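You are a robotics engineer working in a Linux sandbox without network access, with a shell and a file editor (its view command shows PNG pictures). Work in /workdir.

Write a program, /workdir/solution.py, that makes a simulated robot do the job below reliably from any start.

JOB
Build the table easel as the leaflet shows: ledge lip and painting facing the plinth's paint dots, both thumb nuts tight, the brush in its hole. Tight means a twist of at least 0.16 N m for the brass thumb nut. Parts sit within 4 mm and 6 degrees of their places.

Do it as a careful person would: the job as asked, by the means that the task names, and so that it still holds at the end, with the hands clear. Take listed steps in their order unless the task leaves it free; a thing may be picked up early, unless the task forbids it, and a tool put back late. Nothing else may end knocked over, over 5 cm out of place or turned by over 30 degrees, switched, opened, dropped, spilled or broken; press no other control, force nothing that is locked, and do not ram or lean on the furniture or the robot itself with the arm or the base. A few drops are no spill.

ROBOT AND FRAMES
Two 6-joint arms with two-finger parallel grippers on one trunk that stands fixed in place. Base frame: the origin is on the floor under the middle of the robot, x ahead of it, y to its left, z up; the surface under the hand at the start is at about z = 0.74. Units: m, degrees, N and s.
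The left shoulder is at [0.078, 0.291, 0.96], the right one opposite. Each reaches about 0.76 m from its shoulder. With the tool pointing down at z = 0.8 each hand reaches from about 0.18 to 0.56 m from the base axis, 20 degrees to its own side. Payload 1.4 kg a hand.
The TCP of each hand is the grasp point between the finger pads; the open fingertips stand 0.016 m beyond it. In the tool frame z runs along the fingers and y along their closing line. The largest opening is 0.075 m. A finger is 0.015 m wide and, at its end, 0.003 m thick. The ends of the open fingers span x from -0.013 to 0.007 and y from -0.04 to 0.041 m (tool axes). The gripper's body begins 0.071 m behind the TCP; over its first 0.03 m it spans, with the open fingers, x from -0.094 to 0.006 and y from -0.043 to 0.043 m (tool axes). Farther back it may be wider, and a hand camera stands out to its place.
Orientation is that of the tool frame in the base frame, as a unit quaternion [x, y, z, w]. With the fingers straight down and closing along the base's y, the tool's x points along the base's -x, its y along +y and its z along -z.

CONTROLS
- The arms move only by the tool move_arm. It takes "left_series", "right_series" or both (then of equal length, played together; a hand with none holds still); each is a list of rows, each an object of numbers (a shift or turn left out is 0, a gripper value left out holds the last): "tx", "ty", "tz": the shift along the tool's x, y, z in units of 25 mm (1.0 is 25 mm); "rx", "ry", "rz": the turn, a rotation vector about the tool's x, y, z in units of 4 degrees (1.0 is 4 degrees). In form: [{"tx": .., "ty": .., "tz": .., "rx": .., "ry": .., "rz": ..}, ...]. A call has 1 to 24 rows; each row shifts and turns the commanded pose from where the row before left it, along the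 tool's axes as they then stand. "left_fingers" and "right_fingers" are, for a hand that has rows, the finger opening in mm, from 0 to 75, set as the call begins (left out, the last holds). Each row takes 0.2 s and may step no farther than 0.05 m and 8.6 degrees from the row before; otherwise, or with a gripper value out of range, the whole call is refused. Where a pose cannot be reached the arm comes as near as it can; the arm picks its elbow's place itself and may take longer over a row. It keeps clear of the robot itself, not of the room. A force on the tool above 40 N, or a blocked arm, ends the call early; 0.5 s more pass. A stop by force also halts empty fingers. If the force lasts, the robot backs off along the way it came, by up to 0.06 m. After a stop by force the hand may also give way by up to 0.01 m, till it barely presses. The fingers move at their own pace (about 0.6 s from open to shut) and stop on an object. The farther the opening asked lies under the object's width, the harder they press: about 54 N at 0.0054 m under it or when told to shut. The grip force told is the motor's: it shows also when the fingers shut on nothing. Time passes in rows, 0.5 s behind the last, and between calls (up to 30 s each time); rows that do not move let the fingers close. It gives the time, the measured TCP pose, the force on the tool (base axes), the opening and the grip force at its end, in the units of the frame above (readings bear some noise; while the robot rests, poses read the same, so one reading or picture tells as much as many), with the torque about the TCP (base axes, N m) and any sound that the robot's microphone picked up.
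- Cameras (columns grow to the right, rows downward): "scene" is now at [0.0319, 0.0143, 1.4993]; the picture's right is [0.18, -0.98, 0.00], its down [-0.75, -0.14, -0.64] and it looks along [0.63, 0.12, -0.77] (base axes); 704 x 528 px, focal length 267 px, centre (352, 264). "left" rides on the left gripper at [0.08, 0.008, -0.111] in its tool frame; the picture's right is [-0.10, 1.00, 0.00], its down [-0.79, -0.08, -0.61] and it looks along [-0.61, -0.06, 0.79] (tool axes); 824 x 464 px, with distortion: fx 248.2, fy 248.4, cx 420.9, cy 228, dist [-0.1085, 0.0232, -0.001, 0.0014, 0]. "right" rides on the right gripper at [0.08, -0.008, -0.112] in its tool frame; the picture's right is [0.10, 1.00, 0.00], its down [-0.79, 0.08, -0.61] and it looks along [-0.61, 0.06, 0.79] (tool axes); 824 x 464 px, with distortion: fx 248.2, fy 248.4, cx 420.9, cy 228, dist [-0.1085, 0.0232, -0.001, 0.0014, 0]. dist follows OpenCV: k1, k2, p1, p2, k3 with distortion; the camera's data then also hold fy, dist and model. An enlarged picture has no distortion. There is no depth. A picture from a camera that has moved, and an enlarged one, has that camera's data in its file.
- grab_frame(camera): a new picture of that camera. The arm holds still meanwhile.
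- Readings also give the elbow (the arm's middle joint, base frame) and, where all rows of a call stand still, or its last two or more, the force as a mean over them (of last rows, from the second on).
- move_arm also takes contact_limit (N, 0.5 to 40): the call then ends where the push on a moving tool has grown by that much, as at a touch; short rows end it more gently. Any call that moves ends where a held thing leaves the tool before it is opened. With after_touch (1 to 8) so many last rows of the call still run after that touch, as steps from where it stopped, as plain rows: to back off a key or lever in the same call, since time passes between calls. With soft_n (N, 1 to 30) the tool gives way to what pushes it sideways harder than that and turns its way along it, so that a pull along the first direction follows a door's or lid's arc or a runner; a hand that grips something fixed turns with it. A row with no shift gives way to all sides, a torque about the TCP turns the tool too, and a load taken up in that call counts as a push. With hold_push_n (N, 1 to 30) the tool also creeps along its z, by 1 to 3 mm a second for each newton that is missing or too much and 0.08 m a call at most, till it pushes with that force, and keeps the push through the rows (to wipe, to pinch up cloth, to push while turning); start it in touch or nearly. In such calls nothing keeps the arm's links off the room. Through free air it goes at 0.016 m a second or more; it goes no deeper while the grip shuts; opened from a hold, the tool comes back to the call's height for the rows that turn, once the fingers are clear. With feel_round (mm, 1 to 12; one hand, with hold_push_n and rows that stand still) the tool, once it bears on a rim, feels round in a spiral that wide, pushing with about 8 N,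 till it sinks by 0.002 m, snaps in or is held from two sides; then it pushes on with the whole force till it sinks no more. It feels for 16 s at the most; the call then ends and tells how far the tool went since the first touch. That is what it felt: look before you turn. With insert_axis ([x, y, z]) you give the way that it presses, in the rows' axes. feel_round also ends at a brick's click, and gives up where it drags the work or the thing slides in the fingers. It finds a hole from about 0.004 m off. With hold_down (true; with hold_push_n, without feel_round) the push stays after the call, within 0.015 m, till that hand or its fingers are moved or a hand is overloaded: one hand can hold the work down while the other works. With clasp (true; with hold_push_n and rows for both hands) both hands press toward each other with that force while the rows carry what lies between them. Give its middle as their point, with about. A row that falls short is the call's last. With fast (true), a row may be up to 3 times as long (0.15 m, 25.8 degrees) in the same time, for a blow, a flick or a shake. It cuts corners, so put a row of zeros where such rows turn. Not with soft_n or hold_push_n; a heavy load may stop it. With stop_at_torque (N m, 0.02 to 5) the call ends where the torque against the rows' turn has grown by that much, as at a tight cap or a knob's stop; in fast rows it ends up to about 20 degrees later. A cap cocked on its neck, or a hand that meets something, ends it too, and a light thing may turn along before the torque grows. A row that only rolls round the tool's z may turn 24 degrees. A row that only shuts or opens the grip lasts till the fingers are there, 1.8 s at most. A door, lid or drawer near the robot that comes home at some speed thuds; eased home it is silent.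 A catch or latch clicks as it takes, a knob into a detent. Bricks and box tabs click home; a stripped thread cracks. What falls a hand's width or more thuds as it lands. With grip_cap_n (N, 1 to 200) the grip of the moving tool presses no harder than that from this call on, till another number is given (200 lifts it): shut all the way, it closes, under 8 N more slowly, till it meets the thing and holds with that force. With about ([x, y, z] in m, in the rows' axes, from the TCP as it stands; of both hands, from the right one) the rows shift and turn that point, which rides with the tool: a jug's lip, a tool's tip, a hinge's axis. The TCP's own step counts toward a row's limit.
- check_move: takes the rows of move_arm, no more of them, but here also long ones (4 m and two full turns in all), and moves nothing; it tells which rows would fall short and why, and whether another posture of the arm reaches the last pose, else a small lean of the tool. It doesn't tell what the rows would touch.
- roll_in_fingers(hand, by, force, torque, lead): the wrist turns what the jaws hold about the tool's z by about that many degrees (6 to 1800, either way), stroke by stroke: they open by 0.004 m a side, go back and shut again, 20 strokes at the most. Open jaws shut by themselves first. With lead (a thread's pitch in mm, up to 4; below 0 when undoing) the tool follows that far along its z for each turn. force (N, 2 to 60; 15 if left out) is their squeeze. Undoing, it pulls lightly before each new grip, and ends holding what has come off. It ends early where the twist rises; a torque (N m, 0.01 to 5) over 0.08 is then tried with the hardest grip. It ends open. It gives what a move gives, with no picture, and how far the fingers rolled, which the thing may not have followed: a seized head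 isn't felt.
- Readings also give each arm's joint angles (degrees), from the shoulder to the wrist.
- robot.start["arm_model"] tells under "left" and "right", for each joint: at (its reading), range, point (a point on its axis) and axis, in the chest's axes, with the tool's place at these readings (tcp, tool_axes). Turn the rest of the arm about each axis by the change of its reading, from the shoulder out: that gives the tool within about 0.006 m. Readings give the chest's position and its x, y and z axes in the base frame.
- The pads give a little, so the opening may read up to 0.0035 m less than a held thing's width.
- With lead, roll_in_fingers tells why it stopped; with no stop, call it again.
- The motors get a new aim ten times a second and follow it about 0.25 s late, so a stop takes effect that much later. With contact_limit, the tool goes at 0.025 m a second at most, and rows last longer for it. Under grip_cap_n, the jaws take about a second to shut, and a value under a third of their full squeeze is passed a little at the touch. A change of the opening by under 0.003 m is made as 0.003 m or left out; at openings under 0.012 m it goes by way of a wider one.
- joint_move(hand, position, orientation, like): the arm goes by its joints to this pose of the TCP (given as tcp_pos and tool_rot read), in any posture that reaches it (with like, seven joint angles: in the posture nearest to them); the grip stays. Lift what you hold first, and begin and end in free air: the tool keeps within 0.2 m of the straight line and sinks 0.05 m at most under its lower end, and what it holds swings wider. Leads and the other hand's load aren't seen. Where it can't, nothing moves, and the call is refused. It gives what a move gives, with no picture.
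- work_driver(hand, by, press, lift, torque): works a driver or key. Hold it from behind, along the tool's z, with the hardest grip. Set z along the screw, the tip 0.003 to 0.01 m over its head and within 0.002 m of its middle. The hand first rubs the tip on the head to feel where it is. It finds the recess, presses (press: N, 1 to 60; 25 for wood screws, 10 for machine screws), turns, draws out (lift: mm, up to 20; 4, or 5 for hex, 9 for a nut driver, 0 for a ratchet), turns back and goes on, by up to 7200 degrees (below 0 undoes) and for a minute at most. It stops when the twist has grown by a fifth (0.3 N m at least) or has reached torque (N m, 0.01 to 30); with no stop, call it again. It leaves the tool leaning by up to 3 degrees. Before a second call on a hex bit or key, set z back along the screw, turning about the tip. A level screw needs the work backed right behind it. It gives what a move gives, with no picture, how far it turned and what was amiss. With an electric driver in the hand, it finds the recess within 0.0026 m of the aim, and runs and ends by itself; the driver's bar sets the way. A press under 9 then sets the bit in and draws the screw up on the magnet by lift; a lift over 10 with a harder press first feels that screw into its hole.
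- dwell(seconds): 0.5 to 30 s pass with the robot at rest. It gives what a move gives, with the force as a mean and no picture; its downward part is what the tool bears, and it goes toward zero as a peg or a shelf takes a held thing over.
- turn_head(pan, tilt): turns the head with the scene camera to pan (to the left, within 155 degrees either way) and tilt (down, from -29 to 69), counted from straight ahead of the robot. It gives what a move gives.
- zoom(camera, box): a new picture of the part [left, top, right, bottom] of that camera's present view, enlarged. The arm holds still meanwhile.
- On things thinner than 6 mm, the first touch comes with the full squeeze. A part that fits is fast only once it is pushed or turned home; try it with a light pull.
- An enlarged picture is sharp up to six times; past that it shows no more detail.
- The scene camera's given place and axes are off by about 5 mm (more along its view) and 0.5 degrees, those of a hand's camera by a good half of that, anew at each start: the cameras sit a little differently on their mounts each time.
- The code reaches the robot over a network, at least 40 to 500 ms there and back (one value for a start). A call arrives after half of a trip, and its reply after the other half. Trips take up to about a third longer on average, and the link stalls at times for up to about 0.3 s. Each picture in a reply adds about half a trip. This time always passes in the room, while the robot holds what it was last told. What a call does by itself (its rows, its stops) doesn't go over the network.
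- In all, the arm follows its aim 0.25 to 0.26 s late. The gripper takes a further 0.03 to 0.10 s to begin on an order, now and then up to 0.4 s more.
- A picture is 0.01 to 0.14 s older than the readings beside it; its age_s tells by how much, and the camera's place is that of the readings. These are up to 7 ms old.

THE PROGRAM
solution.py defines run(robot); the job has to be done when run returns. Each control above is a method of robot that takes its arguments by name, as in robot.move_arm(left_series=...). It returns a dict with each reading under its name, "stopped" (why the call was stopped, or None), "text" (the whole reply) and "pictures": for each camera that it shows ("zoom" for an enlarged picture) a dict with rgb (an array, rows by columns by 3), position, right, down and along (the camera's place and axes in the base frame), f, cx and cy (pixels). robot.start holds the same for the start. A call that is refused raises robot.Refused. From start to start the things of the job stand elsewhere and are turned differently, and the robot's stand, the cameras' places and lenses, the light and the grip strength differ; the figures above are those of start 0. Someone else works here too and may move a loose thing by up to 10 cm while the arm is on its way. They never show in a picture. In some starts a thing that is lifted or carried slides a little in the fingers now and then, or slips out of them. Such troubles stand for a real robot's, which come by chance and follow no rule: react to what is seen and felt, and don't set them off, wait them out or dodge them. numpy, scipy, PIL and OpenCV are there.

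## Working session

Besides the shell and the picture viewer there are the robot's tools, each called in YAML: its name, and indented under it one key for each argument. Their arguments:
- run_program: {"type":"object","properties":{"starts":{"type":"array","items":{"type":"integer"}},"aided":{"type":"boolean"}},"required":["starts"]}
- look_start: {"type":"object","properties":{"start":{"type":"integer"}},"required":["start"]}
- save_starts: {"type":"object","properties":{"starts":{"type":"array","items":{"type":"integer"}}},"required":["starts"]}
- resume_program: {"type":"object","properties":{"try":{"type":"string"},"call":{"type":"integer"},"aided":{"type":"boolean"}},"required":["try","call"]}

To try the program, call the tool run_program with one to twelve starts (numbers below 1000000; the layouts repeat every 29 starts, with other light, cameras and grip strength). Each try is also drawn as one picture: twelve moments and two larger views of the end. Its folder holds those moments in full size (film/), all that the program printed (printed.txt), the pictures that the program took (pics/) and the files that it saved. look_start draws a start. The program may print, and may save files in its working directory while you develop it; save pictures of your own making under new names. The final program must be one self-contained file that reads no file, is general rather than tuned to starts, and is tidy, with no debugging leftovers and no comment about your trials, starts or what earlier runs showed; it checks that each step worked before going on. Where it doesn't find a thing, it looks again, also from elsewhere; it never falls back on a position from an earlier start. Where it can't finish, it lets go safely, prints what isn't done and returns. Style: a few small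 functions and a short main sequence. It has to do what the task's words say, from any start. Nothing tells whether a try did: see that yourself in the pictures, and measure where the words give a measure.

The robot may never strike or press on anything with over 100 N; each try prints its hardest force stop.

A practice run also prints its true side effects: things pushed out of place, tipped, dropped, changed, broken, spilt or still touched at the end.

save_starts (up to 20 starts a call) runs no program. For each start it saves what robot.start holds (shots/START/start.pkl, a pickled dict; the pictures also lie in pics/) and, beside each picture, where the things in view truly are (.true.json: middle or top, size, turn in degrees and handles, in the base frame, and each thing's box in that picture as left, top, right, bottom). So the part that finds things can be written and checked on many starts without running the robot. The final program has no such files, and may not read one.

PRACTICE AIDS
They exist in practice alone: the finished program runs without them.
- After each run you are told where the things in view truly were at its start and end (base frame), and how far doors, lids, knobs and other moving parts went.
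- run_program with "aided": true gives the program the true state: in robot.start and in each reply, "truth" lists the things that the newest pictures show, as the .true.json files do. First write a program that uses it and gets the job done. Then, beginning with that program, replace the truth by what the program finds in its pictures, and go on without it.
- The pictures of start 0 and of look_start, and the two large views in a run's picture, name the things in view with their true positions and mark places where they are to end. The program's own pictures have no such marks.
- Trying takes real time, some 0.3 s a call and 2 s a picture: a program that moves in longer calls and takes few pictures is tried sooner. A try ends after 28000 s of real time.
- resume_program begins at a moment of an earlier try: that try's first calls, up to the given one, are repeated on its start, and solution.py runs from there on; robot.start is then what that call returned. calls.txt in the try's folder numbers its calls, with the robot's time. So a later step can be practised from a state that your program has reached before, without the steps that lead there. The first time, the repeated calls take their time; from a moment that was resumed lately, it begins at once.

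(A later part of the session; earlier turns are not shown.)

```bash
cd /workdir/src; sed -n 55,140p c_vision.py; cat e_arm.py
```

```text
    """A picture, prepared for matching shapes against it. Poses here are in the camera's frame."""

    def __init__(self, picture, camera):
        super().__init__(picture)
        self.camera, rgb = camera, np.ascontiguousarray(picture['rgb'])
        self.lab = cv2.GaussianBlur(cv2.cvtColor(rgb, cv2.COLOR_RGB2LAB).astype(np.float32), (0, 0), 0.7)
        gx, gy = (cv2.Sobel(self.lab, -1, i, 1 - i, scale=1 / 8) for i in (1, 0))
        xx, yy, xy = (np.einsum('ijk,ijk->ij', a, b) for a, b in ((gx, gx), (gy, gy), (gx, gy)))
        strength = xx + yy + 6 ** 2
        self.burnt = cv2.erode(np.uint8(rgb.min(-1) > 228), np.ones((3, 3), np.uint8))
        self.maps = [np.dstack([(yy - xx) / strength, -2 * xy / strength, *colour_maps(rgb)])]
        for _ in range(5):
            self.maps.append(cv2.pyrDown(self.maps[-1]) * np.float32([1.5] * 2 + [1] * len(COLOURS)))

    def sample(self, pixels, channel, blur=0):
        maps = self.maps[blur]
        x, y = (np.clip(pixels[..., i] / 2 ** blur + 0.5, 0, maps.shape[1 - i] - 1).astype(int) for i in (0, 1))
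        return maps[y, x, channel] * self.holds(pixels, 0)

    def overexposed(self, points):
        x, y = np.clip(self.pixels(points) + 0.5, 0, self.size - 1).astype(int).T
        return self.burnt[y, x] > 0

    def unevenness(self, points):
        x, y = np.clip(self.pixels(points) + 0.5, 0, self.size - 1).astype(int).T
        return np.log(self.lab[y, x, 0] + 25).std()

    def outline(self, edges, T):
        """Where the edge points fall, and which way the edges run there."""
        pixels = self.pixels(apply(T, edges[:, 0]))
        along = self.pixels(apply(T, edges[:, 0] + 0.1 * edges[:, 1])) - pixels
        return pixels, along / (norm(along, axis=-1, keepdims=True) + 1e-9)

    def colour_score(self, spots, colours, T, blur=0):
        seen, score = facing(spots[:, 0], spots[:, 1], T), 0
        found = self.sample(self.pixels(apply(T, spots[:, 0])), colours + 2, blur) * seen
        for colour in set(colours):
            own = colours == colour
            score = score + found[..., own].sum(-1) / (seen[..., own].sum(-1) + 0.1) / len(set(colours))
        return score

    def edge_score(self, edges, T, blur):
        (pixels, along), seen = self.outline(edges, T), showing(edges, T)
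        x, y = along[..., 0], along[..., 1]
        agreement = self.sample(pixels, 0, blur) * (x * x - y * y) + self.sample(pixels, 1, blur) * 2 * x * y
        return (agreement * seen).sum(-1) / (seen.sum(-1) + 1)

    def misses(self, edges, T, window):
        """How far each edge point lies off the nearest edge in the picture; how a twist or a swelling changes that."""
        pixels, along = self.outline(edges, T)
        across, steps = along[:, ::-1] * [1, -1], np.arange(-window - 1, window + 1.1, 0.5)
        swollen = edges[:, 0] + 0.01 * (edges[:, 2] + edges[:, 3]) * ((edges[:, 2] * edges[:, 3]).sum(1) < 0.9999)[:, None]
        nudged = self.pixels(np.vstack([apply(T @ twist(np.eye(6) * 0.01), edges[:, 0]), [apply(T, swollen)]]))
        slopes = ((nudged - pixels) * across).sum(-1).T / 0.01
        profile = 0
        for side in (-1, 0, 1):
            grid = np.float32((pixels + side * along)[:, None] + steps[:, None] * across[:, None])
            profile = profile + cv2.remap(self.lab, grid, None, cv2.INTER_CUBIC, borderMode=cv2.BORDER_REPLICATE) / 3
        contrast = norm(profile[:, 2:] - profile[:, :-2], axis=-1)
        before, here, after, steps = contrast[:, :-2], contrast[:, 1:-1], contrast[:, 2:], steps[2:-2]
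        merit = here ** 0.5 * (here >= before) * (here > after) * (here > 2.5) / (1 + (steps / window) ** 2)
        best = np.arange(len(edges)), merit.argmax(1)
        peak = steps[best[1]] + 0.25 * (before - after)[best] / ((before - 2 * here + after)[best] - 1e-6)
        return np.where(merit[best] > 0, peak, 99), slopes


def facing(points, normals, T):
    eye = inv(T)[..., :3, 3]
    return eye @ normals.T > (points * normals).sum(-1)


def showing(edges, T):
    """Edges that show: creases on a face toward the camera, and the outline of round bodies."""
    one, other = (facing(edges[:, 0], edges[:, i], T) for i in (2, 3))
    bend = (edges[:, 2] * edges[:, 3]).sum(-1)
    return (one ^ other) | one & other & ((bend < 0.8) | (bend > 0.9999))


def fit(view, shape, T, spread, in_sight):
    """Fits the shape near T. Gives its pose, that pose's covariance and a score from 0 to 1."""
    def visible(T):
        edges = shape.edges[showing(shape.edges, T)]
        return some(edges[in_sight(T, edges[:, 0])], 400)

    edges, middle, cloud = visible(T), np.zeros(6), spread
    if len(edges) < 15:
# ---------------------------------------------------------------- arms

LIMITS = np.array([[-148, -88, 2, -88, 2, -118], [80, 118, 175, 88, 178, 118]], float)  # the first keeps off the trunk
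UPPER_ARM, FOREARM, WRIST, HAND = 264.0, np.array([-60.0, 0, 245]), 74.0, np.array([44, 0, 166.4])
STIFFNESS = np.array([80, 80, 80, 10, 10, 10]) * 1000 * np.radians(1) ** 2
LAG = np.array([0.35, 0.65, 0.6, 0.6, 0.3, 0.35])  # how far friction holds a moving joint behind its aim
ROW_UNITS = np.array([25] * 3 + [4] * 3)
WRIST_SHIFT = np.array([[4.2, 0, -0.77], [0, 2.9, 0], [0, -0.77, 0]])  # what the arm makes up for a degree's wrist error


def frames(side, q):
    """Upper arm, forearm, wrist and tool at joint angles q, seen from the shoulder."""
    upper = turn('z', side * q[..., 0]) @ shift(20) @ turn('y', q[..., 1])
    fore = upper @ shift(z=UPPER_ARM) @ turn('y', q[..., 2])
    wrist = fore @ shift(*FOREARM) @ turn('y', q[..., 3])
    hand = wrist @ shift(z=WRIST) @ turn('x', side * (q[..., 4] - 90)) @ turn('z', side * q[..., 5])
    return [upper, fore, wrist, hand @ shift(*HAND)]


def joint_angles(side, T):
    """The joint angles for tool poses T, seen from the shoulder. Out of reach, the elbow's angle is too small."""
    x, y, z = np.moveaxis(T[..., :3, 3] - T[..., :3, :3] @ HAND, -1, 0)
    azimuth, fore, bend = np.arctan2(y, x), norm(FOREARM), np.arctan2(-FOREARM[0], FOREARM[2])
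    M = turn('z', -np.degrees(azimuth)) @ T
    pitch = np.arctan2(M[..., 0, 2], M[..., 2, 2]) % (2 * np.pi)
    r, z = np.hypot(x, y) - 20 - WRIST * np.sin(pitch), z - WRIST * np.cos(pitch)
    stretch = (r * r + z * z - UPPER_ARM ** 2 - fore ** 2) / (2 * UPPER_ARM * fore)
    elbow = np.arccos(np.clip(stretch, -1, 1))
    shoulder = np.arctan2(r, z) - np.arctan2(fore * np.sin(elbow), UPPER_ARM + fore * np.cos(elbow))
    swing, roll = -np.arcsin(np.clip(M[..., 1, 2], -1, 1)), np.arctan2(M[..., 1, 0], M[..., 1, 1])
    return np.degrees(np.stack([side * azimuth, shoulder, elbow + bend, pitch - shoulder - elbow - bend,
                                side * swing + np.pi / 2, side * roll], -1))


def leanings(q):
    """The sines of the angles by which upper arm, forearm and wrist lean forward."""
    return np.sin(np.radians(np.cumsum(q[..., 1:4], -1) - [0, 14, 0]))


def margin(q):
    """How many degrees the joints keep from their ends, and the arm from being stretched out, folded up,
    or having its wrist over the shoulder."""
    ahead = 20 + leanings(q) @ [UPPER_ARM, norm(FOREARM), WRIST]
    return np.min([np.minimum(q - LIMITS[0], LIMITS[1] - q).min(-1), q[..., 2] - 28,
                   158 - q[..., 2] - 0.45 * q[..., 3], (ahead - 65) / 3], 0)


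def weight_on_joints(q):
    upper, fore, hand = np.moveaxis(leanings(q), -1, 0)
    wrist = hand * (0.08 + 0.065 * np.sin(np.radians(q[..., 4])))
    return np.stack([0 * wrist, wrist + 0.45 * fore + 0.87 * upper, wrist + 0.45 * fore, wrist, 0 * wrist, 0 * wrist], -1)


def joint_response(side, q):
    """How many degrees the joints turn for each mm that the tool is shifted, damped near the stretched arm."""
    upper, fore, wrist, tool = frames(side, q)
    hinges = np.stack([upper * 0 + UP, upper, fore, wrist] + [tool @ shift(*-HAND)] * 2, -3)
    axes = np.stack([side * hinges[..., 0, :3, 2], upper[..., :3, 1], fore[..., :3, 1], wrist[..., :3, 1],
                     side * wrist[..., :3, 0], side * tool[..., :3, 2]], -2)
    moves = np.concatenate([np.cross(axes, tool[..., None, :3, 3] - hinges[..., :3, 3]) / 1000, axes], -1)
    return np.degrees(np.linalg.solve(moves @ np.swapaxes(moves, -1, -2) + 0.018 ** 2 * np.eye(6), moves[..., :3])) / 1000


def camera_pose(picture):
    axes = np.transpose([picture['right'], picture['down'], picture['along']])
    return pose(np.multiply(picture['position'], 1000), Rotation.from_matrix(axes))


class Arm:
    """An arm whose true pose differs from its readings by errors that the belief learns."""

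    def __init__(self, robot, name):
        self.robot, self.name, self.side = robot, name, 1 if name == 'right' else -1
        self.shoulder, self.slots = shift(60, -300 * self.side, 960), belief.claim(24)
        self.reply, self.held, self.opening = robot.start, None, 75
        self.droop = self.free_droop = np.zeros(6)
        self.aim = self.reading()
        self.q = joint_angles(self.side, self.aim)
        self.mount = inv(self.shoulder @ self.aim) @ camera_pose(robot.start['pictures'][name])
        self.camera = Thing(name)
        self.forget()

    def forget(self):
        shoulder, joints, sag, offset, passing = [2] * 3 + [0.6] * 3, [0.4] * 3 + [4, 2, 2.5], [0.7] * 3, [2] * 3, [0.12] * 6
        belief.fade(self.slots, 0, np.diag(np.square(shoulder + joints + sag + offset + passing)))
        self.camera.put(self.pose() @ self.mount, [2.5, 2.5, 4, 0.3, 0.3, 0.3], self)

    def reading(self):
        place, quaternion = self.reply[self.name + '_tcp_pos'], self.reply[self.name + '_tool_rot']
        return inv(self.shoulder) @ pose(np.multiply(place, 1000), Rotation.from_quat(quaternion))

    def width(self):
        return self.reply[self.name + '_width'] * 1000

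    def torque(self):
        """The twist about the vertical with which the tool is held back when it turns clockwise."""
        return self.reply[self.name + '_moment'][2]

    def _errors(self, q, state=None):
        """The shoulder's true pose, the errors of the joints, and the shift of the tool that is part of them."""
        e = (belief.x if state is None else state)[..., self.slots]
        sag = weight_on_joints(q) * e[..., [12, 12, 13, 14, 14, 14]]
        offset = e[..., 9:12] @ WRIST_SHIFT * [1, self.side, 1] + e[..., 15:18]
        bent = (joint_response(self.side, q) @ offset[..., None])[..., 0]
        return self.shoulder @ twist(e[..., :6]), e[..., 6:12] + e[..., 18:] + sag + bent, offset

    def links(self, q, state=None):
        shoulder, offsets, _ = self._errors(q, state)
        return [shoulder @ T for T in frames(self.side, q + offsets)]

    def pose(self, state=None):
        return self.links(self.q, state)[-1]

    def solve(self, T):
        """The joint readings at which the tool truly stands at T, and their margin."""
        shoulder, _, offset = self._errors(self.q)
        wanted, back = np.reshape(inv(shoulder) @ T, (-1, 4, 4)), shift(*-offset)
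        plain = joint_angles(self.side, back @ wanted)
        q = plain - belief.x[self.slots[6:12]]
        room, left = margin(q), np.flatnonzero(margin(q) > -12)
        for _ in range(8):
            true = q[left] + self._errors(q[left])[1]
            got = frames(self.side, true)[-1]
            miss = norm((got - wanted[left])[:, :3] * [100, 100, 100, 1], axis=(1, 2))
            room[left] = np.minimum(np.minimum(margin(q[left]), margin(true)), 30 - 20 * miss)
            q[left] += np.clip(plain[left] - joint_angles(self.side, back @ got), -8, 8)
            left = left[(miss > 0.3) & (margin(q[left]) > -8)]
            if not len(left):
                break
        return q.reshape(T.shape[:-2] + (6,)), room.reshape(T.shape[:-2])

    def bodies(self, q, opening=None):
        """The arm's shapes with their poses at joint readings q, without what it holds."""
        opening = self.opening if opening is None else opening
        return list(zip(LINKS + [hand_shape(round(opening))], self.links(q)))

    def note(self, reply):
        self.reply = reply
        q = joint_angles(self.side, self.reading())
        keep = np.exp(-norm(q - self.q) / 40)
        belief.fade(self.slots[18:], keep, np.eye(6) * 0.12 ** 2 * (1 - keep ** 2))
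        self.q = q

    def call(self, aim, rows, **options):
        self.note(self.robot.move_arm(**{self.name + '_series': rows}, **options))
        stop = self.reply['stopped']
        if not stop and norm((self.reading() - aim)[:3, 3]) > 15:
            stop = next((key for key in self.reply if 'out of reach' in key or 'leant' in key), None)
        self.aim, self.droop = (self.reading(), np.zeros(6)) if stop else (aim, self.droop)
        if stop and 'torque grew' not in stop:
            raise (Trouble if self.reply['stopped'] else NoWay)(f'the {self.name} arm stopped: {stop}')

    def bends(self, path):
        """How many degrees the joints' errors change from step to step. They follow at about one degree a row."""
        return abs(np.diff(self._errors(path)[1], axis=0)).max(1)

    def send(self, path, **options):
        """Aims the joints at each entry of path in turn."""
        aims, tools = [self.aim], frames(self.side, path)[-1]
        tools[:, :3, :3] = twist(self.droop)[:3, :3] @ tools[:, :3, :3]
        for aim, bend in zip(shift(*self.droop[:3]) @ tools, self.bends(np.vstack([self.q, path]))):
            move = untwist(inv(aims[-1]) @ aim)
            aims.extend(between(aims[-1], aim, int(max(norm(move[:3]) / 48, norm(move[3:]) / 8.3, bend)) + 1))
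        for part in np.array_split(aims[1:], (len(aims) + 22) // 24):
            reached, rows = self.aim, []
            for aim in part:
                row = (untwist(inv(reached) @ aim) / ROW_UNITS).round(2)
                reached = reached @ twist(row * ROW_UNITS)
                rows.append(dict(zip(('tx', 'ty', 'tz', 'rx', 'ry', 'rz'), row.tolist())))
            self.call(reached, rows, **options)
            if self.reply['stopped']:
                break

    def trace(self, path, force=(0, 0, 0), tip=UP, **options):
        """Goes through the joint angles, aiming ahead by the friction and by the force that the tip is to exert."""
        tips = (frames(self.side, path[:, None] + np.eye(7, 6, -1) * 0.01)[-1] @ tip)[..., :3, 3]
        give = ((tips[:, 1:] - tips[:, :1]) / 0.01 * np.reshape(force, (-1, 1, 3))).sum(-1) / STIFFNESS
        aims = path + give + LAG * np.tanh(np.diff(np.vstack([self.q, path]), axis=0) / 0.08)
        self.send(np.vstack([aims, aims[-1]]), **options)

    def follow(self, corners, step=36, **options):
        """Goes by straight lines in the joints, at most step mm a row, easing in and out."""
        corners = np.vstack([self.q, corners])
        fine = np.vstack([np.linspace(a, b, 200 // len(corners) + 2) for a, b in zip(corners, corners[1:])])
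        tools = frames(self.side, fine)[-1]
        moves = untwist(inv(tools[:-1]) @ tools[1:])
        rows = np.max([norm(moves[:, :3], axis=1) / step, norm(moves[:, 3:], axis=1) / 7, self.bends(fine) / 0.85], 0)
        way = np.r_[0, np.cumsum(rows)]
        pace = np.r_[0.5, np.ones(int(way[-1])), 0.5]
        marks = np.cumsum(pace) / pace.sum() * way[-1]
        self.trace(np.transpose([np.interp(marks, way, joint) for joint in fine.T]), **options)

    def joints(self, poses):
        q, room = self.solve(poses)
        if room.min() < -2:
            raise Trouble(f'out of reach of the {self.name} arm')
        return q

    def line(self, T, step=15, **options):
        """Goes straight to T."""
        self.follow(self.joints(between(self.pose(), T, 8)), step, **options)

    def travel(self, corners, step):
        """Goes through free air, and learns how far the arm comes to rest from its aim."""
        self.follow(corners, step)
        lack = (frames(self.side, corners[-1])[-1] - self.reading())[:3, 3]
        self.droop = self.free_droop = np.r_[np.clip(self.droop[:3] + 0.4 * lack, -10, 10), 0, 0, 0]

    def settle(self, T, within=0.9, weights=(1, 1, 0.3), tip=UP):
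        """Comes down on T afresh till friction leaves the tip, a pose in the tool, close to its place."""
        def miss():
            return norm(((self.pose() - T) @ tip)[:3, 3] * weights)

        before, most = self.droop, np.repeat([7, 1.5], 3)
        for _ in range(5):
            if miss() < within:
                break
            self.trace(self.joints(shift(z=np.array([5.0, 10, 8, 5, 2, 0])) @ T))
            got = self.pose()
            lack = np.r_[(T - got)[:3, 3], untwist(T @ inv(got))[3:]]
            self.droop = np.clip(self.droop + 0.6 * lack, self.free_droop - most, self.free_droop + most)
            if norm(lack[:3]) > 14 or norm(lack[3:]) > 2.2:
                break
        if miss() > within + 4:  # something is in the way
            self.droop = before

    def relax(self):
        """Stops pushing on whatever the tool touches."""
        self.trace(self.q[None])

    def fingers(self, opening, force=200.0):
        self.call(self.aim, [{}], grip_cap_n=force, **{self.name + '_fingers': float(opening)})
        self.opening = max(opening, self.width())

    def grips(self, width):
        return abs(self.width() - width) < 4
```

```bash
cd /workdir/src; cat f_plan.py g_bench.py
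```

```text
# ---------------------------------------------------------------- planning

def clearance(moving, fixed, enough=20.0):
    """For each of a row of placings, how far the moving bodies keep from the fixed ones."""
    def inside(shape, poses, other):
        middle, radius = (shape.low + shape.high) / 2, norm(shape.high - shape.low) / 2
        near = np.flatnonzero((gaps > -3) & (other.distance(apply(poses, middle[None])[:, 0]) < radius + enough))
        for rows in np.array_split(near, len(near) // 200 + 1):
            points = apply(poses[rows], shape.points)
            close = ((points > other.low - enough) & (points < other.high + enough)).all(-1)
            np.minimum.at(gaps, rows[np.nonzero(close)[0]], other.distance(points[close]))

    gaps = np.full(len(moving[0][1]), enough)
    for other, T in fixed:
        for shape, poses in moving[::-1]:
            if shape is not LINKS[0] or other is SHAPES['room']:
                inside(shape, inv(T) @ poses, other)
                if other.spacing < 20:
                    inside(other, inv(poses) @ T, shape)
    return gaps


def route(arm, goal, fixed):
    """Corners, in joint angles, of a way to goal on which the arm and what it holds keep clear."""
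    def gaps(q):
        bodies = arm.bodies(q)
        if arm.held:
            bodies.append((arm.held.shape, bodies[-1][1] @ inv(arm.pose()) @ arm.held.pose()))
        return clearance(bodies, fixed, 30.0)

    def wanted(q):
        return np.minimum(25, np.minimum(*[gap - 1 + 0.6 * abs(q - end).max(1) for gap, end in zip(at_ends, ends)]))

    def vias(end, other):
        """The end itself, and free places above it, nearer the robot, and round about."""
        raised, room = arm.solve(shift(*box((0, -70), [0], (25, 60, 110, 170, 240)).T) @ arm.links(end)[-1])
        swung = rng.normal([0, -0.5, -0.2, 0.3, 0, 0], [0.3, 0.4, 0.5, 0.5, 0.3, 0.3], (24, 6))
        swung = end + np.linspace(5, 60, 24)[:, None] * swung + rng.uniform(0, 0.4, (24, 1)) * (other - end)
        q = np.vstack([raised[room > 3], np.clip(swung, LIMITS[0] + [8, 45, 45, 5, 12, 5], LIMITS[1] - 10)])
        return [tuple(joints) for joints in [end, *q[(gaps(q) > wanted(q)) & (margin(q) > 0)]]]

    @functools.cache
    def lack(a, b):
        q = np.linspace(a, b, int(abs(np.subtract(a, b)).max() / 2.5) + 2)
        if margin(q).min() < min(0, margin(ends).min()) - 3:
            return np.inf
        want, gap = wanted(q), gaps(q)
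        return np.inf if (gap < np.minimum(1, want - 3)).any() else max(0, (want - gap).max())

    ends, best = np.array([arm.q, goal]), (14, None)
    at_ends = gaps(ends)
    ways = [(tuple(arm.q), a, b, tuple(goal)) for a, b in itertools.product(vias(*ends), vias(*ends[::-1]))]
    ways.sort(key=lambda way: norm(np.diff(way, axis=0) * [1, 1, 1, 0.7, 0.6, 0.25], axis=1).sum())
    for way in ways:
        legs = (way[:2], way[2:], way[1:3])
        if all(lack(*leg) < best[0] for leg in legs):
            best = max(lack(*leg) for leg in legs), way
        if best[0] < 0.5 or lack.cache_info().currsize > 250:
            break
    if best[1] is None:
        raise NoWay(f'no free way for the {arm.name} arm')
    return np.array(best[1][1:])


class Fitting:
    """How a part goes in, at places and a height on the plinth. Above its seat it comes clear of everything at
    depth, and meets the rims of other things at the heights of the mouths.
    It may be left to slide the last part of the way."""

    def __init__(self, places, height, depth, mouths, slide, symmetry):
        self.seats, self.depth, self.mouths, self.slide = [shift(*p, height) for p in places], depth, mouths, slide
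        self.turns = turn('z', np.arange(symmetry) * 360 / symmetry)


POSTS, MIDDLE = [(POST_X, POST_Y), (POST_X, -POST_Y)], [(POST_X, 0)]
FITTINGS = {'upright': Fitting(POSTS, 83, 20, {'plinth': 20}, 0, 4), 'spacer': Fitting(POSTS, 12, 186, {'upright': 160}, 78, 4),
            'ledge': Fitting(MIDDLE, 32, 162, {'upright': 136}, 78, 1), 'canvas': Fitting(MIDDLE, 82, 12, {'ledge': 8}, 0, 1),
            'clamp bar': Fitting(MIDDLE, 135, 58, {'upright': 33, 'canvas': 5}, 0, 2),
            'rail': Fitting(MIDDLE, 165, 26, {'upright': 26}, 0, 2), 'nut': Fitting(POSTS, 185, 9, {'rail': 9}, 0, 24),
            'brush': Fitting([BRUSH_HOLE], 47.5, 20, {'plinth': 20}, 0, 24)}


def lying_with(kind, held):
    """The way a part is laid down, turned about its own axis so that a hand in that pose comes from above."""
    ways = RESTS[kind][0][0] @ FITTINGS[kind].turns
    return ways[(ways[:, 2, :3] @ held[..., :3, 2, None])[..., 0].round(6).argmin(-1)]


class Grasps:
    """The ways to hold a part: tool poses in its frame, with a cost each. Fingers that are set askew turn the part."""

    def __init__(self, kind, width, points, headings, tilts, skews=(0,), shies=(8,)):
        self.width, self.opening = width, min(75, width + 20)
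        rows = list(itertools.product(enumerate(points), headings, tilts, shies))
        held = np.array([shift(*p) @ pointing(heading, tilt)[0] @ shift(z=-shy) for (_, p), heading, tilt, shy in rows])
        cost = np.array([0.3 * rank + abs(tilt) / 90 + 4 * (tilt < -70) + (shy - shies[0]) / 3
                         for (rank, _), _, tilt, shy in rows])
        fits = clearance([(hand_shape(self.opening), held)], [(SHAPES[kind], UP)]) > 4
        self.held, self.skew = np.tile(held[fits], (len(skews), 1, 1)), np.repeat(skews, fits.sum())
        self.taken, self.cost = self.held.copy(), np.tile(cost[fits], len(skews)) + abs(self.skew) / 6
        self.taken[:, :3, :3] = (turn('z', self.skew) @ self.held)[:, :3, :3]
        if kind == 'spacer':  # either end may count as its top
            steep = lean(self.held) < 140
            self.taken = np.vstack([self.taken, turn('x', 180) @ self.taken[steep]])
            self.held, self.skew, self.cost = (np.concatenate([a, a[steep]]) for a in (self.held, self.skew, self.cost))
        lowest = apply(lying_with(kind, self.held) @ self.held, hand_shape(width).corners)[..., 2].min(1)
        self.undercut = np.maximum(0, apply(RESTS[kind][0][0], SHAPES[kind].corners)[:, 2].min() - lowest)


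ALL_ROUND, SQUARE, ALONG = range(0, 360, 15), range(0, 360, 90), (-90, 90)
OFFSETS = (0, 15, -15, 30, -30)
GRASPS = {
    'upright': Grasps('upright', 16, [(0, 0, z) for z in (20, 35, 0, -20)], SQUARE, [-90, -75, *range(40, 101, 5)],
                      shies=(4, 11, 13.5)),
    'spacer': Grasps('spacer', 30, [(0, 0, 1), (0, 0, 5)], SQUARE, range(-70, 81, 5), (0, 15, -15, 30, -30)),
    'ledge': Grasps('ledge', 54, [(-10.6, y, 2) for y in OFFSETS], ALONG, range(-40, 51, 5)),
    'clamp bar': Grasps('clamp bar', 32, [(0, y, 1) for y in OFFSETS], ALONG, range(-40, 51, 5), shies=(8, 11)),
    'rail': Grasps('rail', 24, [(0, y, 1) for y in OFFSETS], ALONG, range(-40, 51, 5), shies=(8, 12.5)),
    'canvas': Grasps('canvas', 12, [(0, y, 30) for y in (0, 20, -20, 40, -40)], ALONG, range(-40, 91, 10),
                     (0, 7, -7, 14, -14, 20, -20)),
    'nut': Grasps('nut', 28, [(0, 0, 2.5)], ALL_ROUND, range(-70, 71, 7), shies=(10, 13)),
    'brush': Grasps('brush', 11, [(0, 0, 10), (0, 0, -10)], ALL_ROUND, [-80, *range(20, 91, 10)], shies=(4, 11.5, 13.5)),
}


def backed_off(T, distance=45.0):
    """Tool poses drawn back and up."""
    way = [0, 0, 1] - T[..., :3, 2]
    return shift(*np.moveaxis(distance * way / norm(way, axis=-1, keepdims=True), -1, 0)) @ T


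def strain(arm, stages, opening, fixed, wanted=True, spare=0):
    """The cost of standing at a series of stages, each a row of tool poses: infinite where the arm cannot."""
    solved = [arm.solve(T) for T in stages]
    room = np.min([room for _, room in solved], 0)
    cost = np.where((room > 2 + spare) & wanted, np.maximum(0, 12 - room) ** 2 / 60, np.inf)
    for q, _ in solved:
        left = np.isfinite(cost)
        moving = arm.bodies(q[left], opening)
        for body in fixed * bool(left.any()):
            wish = 5.0 if body[0] in SUPPORTS else 11.0
            gaps = clearance(moving, [body], wish)
            cost[left] += np.where(gaps > 0.5 + spare, 1.7 * (1 - gaps / wish) ** 2, np.inf)
    return cost


def pick_costs(arm, kind, T, fixed):
    """For each grasp, the cost of taking up or setting down a part that lies at T."""
    grasps = GRASPS[kind]
    tools = T @ grasps.taken
    stages = [tools, backed_off(tools), backed_off(tools, 20), shift(z=35) @ tools]
    return grasps.cost + strain(arm, stages, grasps.opening, fixed)


def place_costs(arm, kind, seat, held, fixed, spare=0):
    """For each tool pose in the part, the best way to lower it to its seat: cost, turn and height of letting go."""
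    fitting = FITTINGS[kind]
    tools, back = np.unique(products(fitting.turns, held).round(3) + 0, axis=0, return_inverse=True)
    cost, lowest, going = np.zeros(len(tools)), np.full(len(tools), np.inf), np.ones(len(tools), bool)
    for height in np.linspace(fitting.depth + 15, 0, int(fitting.depth / 12) + 3):
        here = strain(arm, [shift(z=height) @ seat @ tools], GRASPS[kind].width + 10, fixed, going, spare)
        going &= np.isfinite(here)
        cost[going], lowest[going] = np.maximum(cost, here)[going], height
    cost = np.where(lowest <= fitting.slide, cost + lowest / 25, np.inf)
    back = back.reshape(len(fitting.turns), -1)
    best = cost[back].argmin(0)
    chosen = back[best, np.arange(len(held))]
    return cost[chosen], fitting.turns[best], lowest[chosen]


# ---------------------------------------------------------------- looking

PARTS = ['canvas', 'brush', 'clamp bar', 'ledge', 'rail', 'upright', 'upright', 'spacer', 'spacer', 'nut', 'nut']
PARK = {'left': shift(280, 480, 1120) @ pointing(35, 65)[0], 'right': shift(300, -360, 1120) @ pointing(-10, 65)[0]}
NUDGED = np.array([1.0, 1.0, 0, 0, 0, 0.4])
WHOLE_TABLE = (480, 50)
MARGINS = {**dict.fromkeys(SHAPES.values(), 1), **dict.fromkeys(LINKS, 12), SHAPES['leaflet']: 25}
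SURE = {'upright': 0.66, 'brush': 0.58}  # the score of a match that is to be believed, where it is not the usual one


def flat(T, height):
    return shift(T[0, 3], T[1, 3], height) @ turn('z', yaw(T))


class Bench:
    """The robot, the things before it, and the ways of looking at them."""

    def __init__(self, robot):
        self.robot, self.arms = robot, [Arm(robot, 'left'), Arm(robot, 'right')]
        self.lenses = {name: Lens(picture) for name, picture in robot.start['pictures'].items()}
        self.head = Thing('scene').put(camera_pose(robot.start['pictures']['scene']), [5, 5, 8, 0.5, 0.5, 0.5])
        self.plinth, self.room, self.parts = Thing('plinth'), Thing('room'), [Thing(kind) for kind in PARTS]
        self.things = [self.plinth, Thing('deck').put(UP, np.zeros(6))] + self.parts

    def other(self, arm):
        return self.arms[arm is self.arms[0]]

    def bodies(self, *but):
        """The shapes and poses of all that is known, but for the given things and arms."""
        things = [(t.shape, t.pose()) for t in self.things if t.known and t not in but]
        return things + [body for arm in self.arms if arm not in but for body in arm.bodies(arm.q)]

    def screens(self, thing):
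        """What may hide the thing from a camera, each with a margin."""
        return [(shape, T, MARGINS.get(shape, 2.5)) for shape, T in self.bodies(thing) if shape is not SHAPES['room']]

    def look(self, camera, *things, points=None):
        """A new picture, enlarged to show the things or the points."""
        if things:
            points = np.vstack([apply(thing.pose(), thing.shape.points) for thing in things])
        if points is None:
            picture = self.robot.grab_frame(camera=camera.kind)['pictures'][camera.kind]
        else:
            box = self.lenses[camera.kind].box(apply(inv(camera.pose()), points))
            picture = self.robot.zoom(camera=camera.kind, box=box)['pictures']['zoom']
        return View(picture, camera)

    def observe(self, thing, view, enough=0.5, tries=2):
        """Corrects the belief by where the thing shows in the view. Only the plinth calibrates the robot.
        Gives the score of the sighting, or 0."""
        robot = np.concatenate([self.head.slots] + [np.r_[arm.slots[:18], arm.camera.slots] for arm in self.arms])
        expected, H = belief.predict(view.camera, thing)
        doubt, screens, best = H @ belief.P @ H.T + spread([0.3] * 6), self.screens(thing), (0,)
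        for _ in range(tries):
            best = max(best, sighting(view, thing, expected, doubt, screens), key=lambda seen: seen[0])
            if best[0] > enough + 0.25:
                break
        fixed = [] if thing is self.plinth else robot
        return best[0] * (best[0] > enough and belief.update(view.camera, thing, *best[1:], fixed))

    def see(self, thing, camera):
        return self.observe(thing, self.look(camera, thing))

    def go(self, arm, q):
        arm.travel(route(arm, q, self.bodies(arm, arm.held)), 24 if arm.held else 36)

    def park(self, *arms):
        for arm in arms:
            q = arm.solve(PARK[arm.name])[0]
            if abs(q - arm.q).max() > 8:
                self.go(arm, q)

    def tiles(self):
        return [self.look(self.head, points=box((170, 790), (y - 240, y + 240), [TABLE + 20]))
                for y in (-340, -80, 180, 460)]

    def reconsider(self, thing, view, enough):
        """Searches afresh around the thing's place. Tells whether it matches well enough there in some pose."""
        reach = norm(thing.shape.high - thing.shape.low) / 2 + 20
        return search(thing, [view], thing.pose()[:3, 3], reach, self.screens(thing), enough) > enough

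    def find(self, thing, views, middle=WHOLE_TABLE, reach=620):
        """Searches the views for the thing, and makes sure of each likely place by an enlarged picture."""
        screens, sure = self.screens(thing) + [(thing.shape, T, 20) for T in thing.mirages], SURE.get(thing.kind, 0.62)
        for _ in range(4):
            score = search(thing, views, middle, reach, screens, 0.5)
            if score <= 0.5:
                break
            around = apply(thing.pose(), thing.shape.corners)[:, None] + box((-20, 20), (-20, 20), [0])
            if self.reconsider(thing, self.look(views[0].camera, points=around.reshape(-1, 3)), sure) or score > sure + 0.17:
                return True
            screens.append((thing.shape, thing.pose(), 1))
            thing.lose()
        return False

    def lookouts(self, last):
        """Ever more pictures, each with the middle and reach of what it shows: near the last place first."""
        for arm in self.arms:
            if norm(arm.pose()[:3, 3] - last) < 130 and not arm.held:
                yield [self.look(arm.camera)], last, 130
        self.park(*self.arms)
        yield [self.look(self.head, points=box((-150, 150), (-150, 150), [0]) + [*last[:2], TABLE + 20])], last, 170
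        yield self.tiles(), WHOLE_TABLE, 620
        regions = box((90, 270, 450), (-440, -220, 0, 220, 440), [18]) + [belief.table_front, self.plinth.pose()[1, 3], TABLE]
        for middle in sorted(regions, key=lambda middle: norm(middle - last)):
            arm = self.arms[int(middle[1] < 0)]
            self.park(self.other(arm))
            if not arm.held and self.watch(arm, middle + box(*[np.linspace(-110, 110, 5)] * 2, [0]), steep=0.95):
                yield [self.look(arm.camera)], middle, 200

    def locate(self, thing):
        """Looks for a thing that is not where it was thought to be."""
        for views, middle, reach in self.lookouts(thing.pose()[:3, 3]):
            if self.find(thing, views, middle, reach):
                return thing
        thing.mirages = []
        raise Trouble(f'the {thing.kind} was not found')

    def mind_plinth(self):
        """Checks where the plinth stands, since it is loose on the table."""
        self.plinth.loosen(NUDGED)
        if not self.see(self.plinth, self.head):
            self.park(*self.arms)
            self.plinth.loosen(6 * NUDGED)
            if not self.see(self.plinth, self.head):
                self.locate(self.plinth)

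    def mind_board(self, camera, angle):
        """Checks how far the canvas has turned its board, by about that angle, and the parts that lie on it."""
        for board in [t for t in self.things if t.kind == 'bar board']:
            before = board.pose()
            board.put(before @ turn('z', angle), [4, 4, 0, 0, 0, abs(angle)])
            for eye in (camera, self.head):
                self.observe(board, self.look(eye), 0.5, 5)
            for thing in self.parts:
                below = apply(inv(before) @ flat(thing.pose(), TABLE + 4), np.zeros((1, 3)))
                if not thing.parent and board.shape.distance(below) < 0:
                    thing.base = board.pose() @ inv(before) @ thing.base

    def survey(self):
        """Finds the plinth, the parts and what else stands on the table."""
        self.park(*self.arms)
        views = self.tiles()
        if not self.find(self.plinth, views):
            self.locate(self.plinth)
        self.plinth.put(flat(self.plinth.pose(), TABLE + 26), [20, 20, 0, 0, 0, 3])
        self.see(self.plinth, self.head)
        self.things.append(self.room.put(flat(self.plinth.pose(), TABLE), np.zeros(6)))
        belief.table_front = self.plinth.pose()[0, 3] - 235
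        whole, (canvas, brush, *others) = self.look(self.head), self.parts
        self.find(canvas, views)
        self.find(brush, views)
        for kind, anchor, sigma in (('bar board', canvas, (4, 4, 2)), ('upright board', brush, (4, 4, 5)),
                                    ('leaflet', self.plinth, (25, 40, 8))):
            if anchor.known:
                T = flat(anchor.pose(), TABLE) @ shift(325 * (kind == 'leaflet'))
                T[:3, :3] = (anchor if anchor is canvas else self.plinth).pose()[:3, :3]
                self.things.append(Thing(kind).put(flat(T, TABLE), [*sigma[:2], 0, 0, 0, sigma[2]]))
                self.observe(self.things[-1], whole, 0.55 if kind == 'leaflet' else 0.45, 6)
        for thing in others:
            self.find(thing, views)

    def find_rest(self):
        """Looks, also with the hands' cameras, for the parts that the survey has missed."""
        for thing in [t for t in self.parts if not t.known]:
            with contextlib.suppress(Trouble):
                self.locate(thing)

    def viewpoints(self, arm, points, bodies):
        """Joint angles from which the hand's camera faces the points, its place there, and the share of them it sees."""
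        azimuth, slope, far, roll, up, aside = rng.uniform([0, 105, 170, 0, 14, -25], [360, 170, 450, 360, 28, 25], (40000, 6)).T
        cameras = (shift(*points.mean(0)) @ turn('z', azimuth) @ turn('y', slope) @ shift(z=-far)
                   @ turn('z', roll) @ turn('x', -up) @ turn('y', aside))
        q, room = arm.solve(cameras @ inv(arm.mount))
        usable = []
        for rows in np.array_split(np.flatnonzero(room > 8), 20):
            if len(usable) < 100:
                usable.extend(rows[clearance(arm.bodies(q[rows]), bodies, 50.0) > 45])
        q, cameras, lens = q[usable], cameras[usable], self.lenses[arm.name]
        pixels = lens.pixels(apply(inv(cameras), points))
        seen = lens.holds(pixels, 10) & (pixels[..., 1] < 0.42 * lens.size[1])
        for shape, T in bodies:
            for i, point in enumerate(apply(inv(T), points)):
                seen[:, i] &= ~shape.hides(point, apply(inv(T), cameras[:, :3, 3]), 8 * (shape in LINKS))
        return q, cameras[:, :3, 3], seen.mean(1)

    def watch(self, arm, points, across=None, coming=(), steep=0.6):
        """Brings the free hand to where it sees the points, if possible across the line of sight of another eye.
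        It keeps away from bodies that are still coming."""
        q, eyes, share = self.viewpoints(arm, points, self.bodies(arm) + list(coming))
        rays = eyes - points.mean(0)
        far = norm(rays, axis=1)
        costs = -3 * share / (share.max(initial=0) + 0.01) + far / 500 + abs(q - arm.q).max(1) / 300 + abs(rays[:, 2] / far - steep)
        if across is not None:
            other = across - points.mean(0)
            costs += 1.5 * (rays @ other / far / norm(other)) ** 2
        for joints in q[np.argsort(costs)[:8]]:
            with contextlib.suppress(NoWay):
                self.go(arm, joints)
                return True
        return False

    def calibrate(self, arm):
        """Learns the arm's errors from pictures of the plinth, taken in postures far apart from each other."""
        self.mind_plinth()
        arm.forget()
        arm.fingers(75)
        q, _, share = self.viewpoints(arm, apply(self.plinth.pose(), level(square(0, 0, 50, 85), 3)), self.bodies(arm))
        q = q[(share >= min(np.median(share), 0.75)) & (q[:, 2] > 60)]
        chosen = list(q[np.argsort(abs(q[:, 5]))[:1]])
        while len(chosen) < min(8, len(q)):
            chosen.append(q[norm((q[:, None] - chosen) * [1, 1, 1, 1, 1, 0.4], axis=-1).min(1).argmax()])
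        good = 0
        for joints in sorted(chosen, key=lambda joints: joints[5]):
            with contextlib.suppress(NoWay):
                self.go(arm, joints)
                self.robot.dwell(seconds=3 if good < 2 else 0.5)
                good += self.observe(self.plinth, self.look(arm.camera), 0.55, 10) > 0
        self.park(arm)
        if good < 4 or not self.see(self.plinth, self.head):
            raise Trouble(f'the {arm.name} hand could not be calibrated')
```

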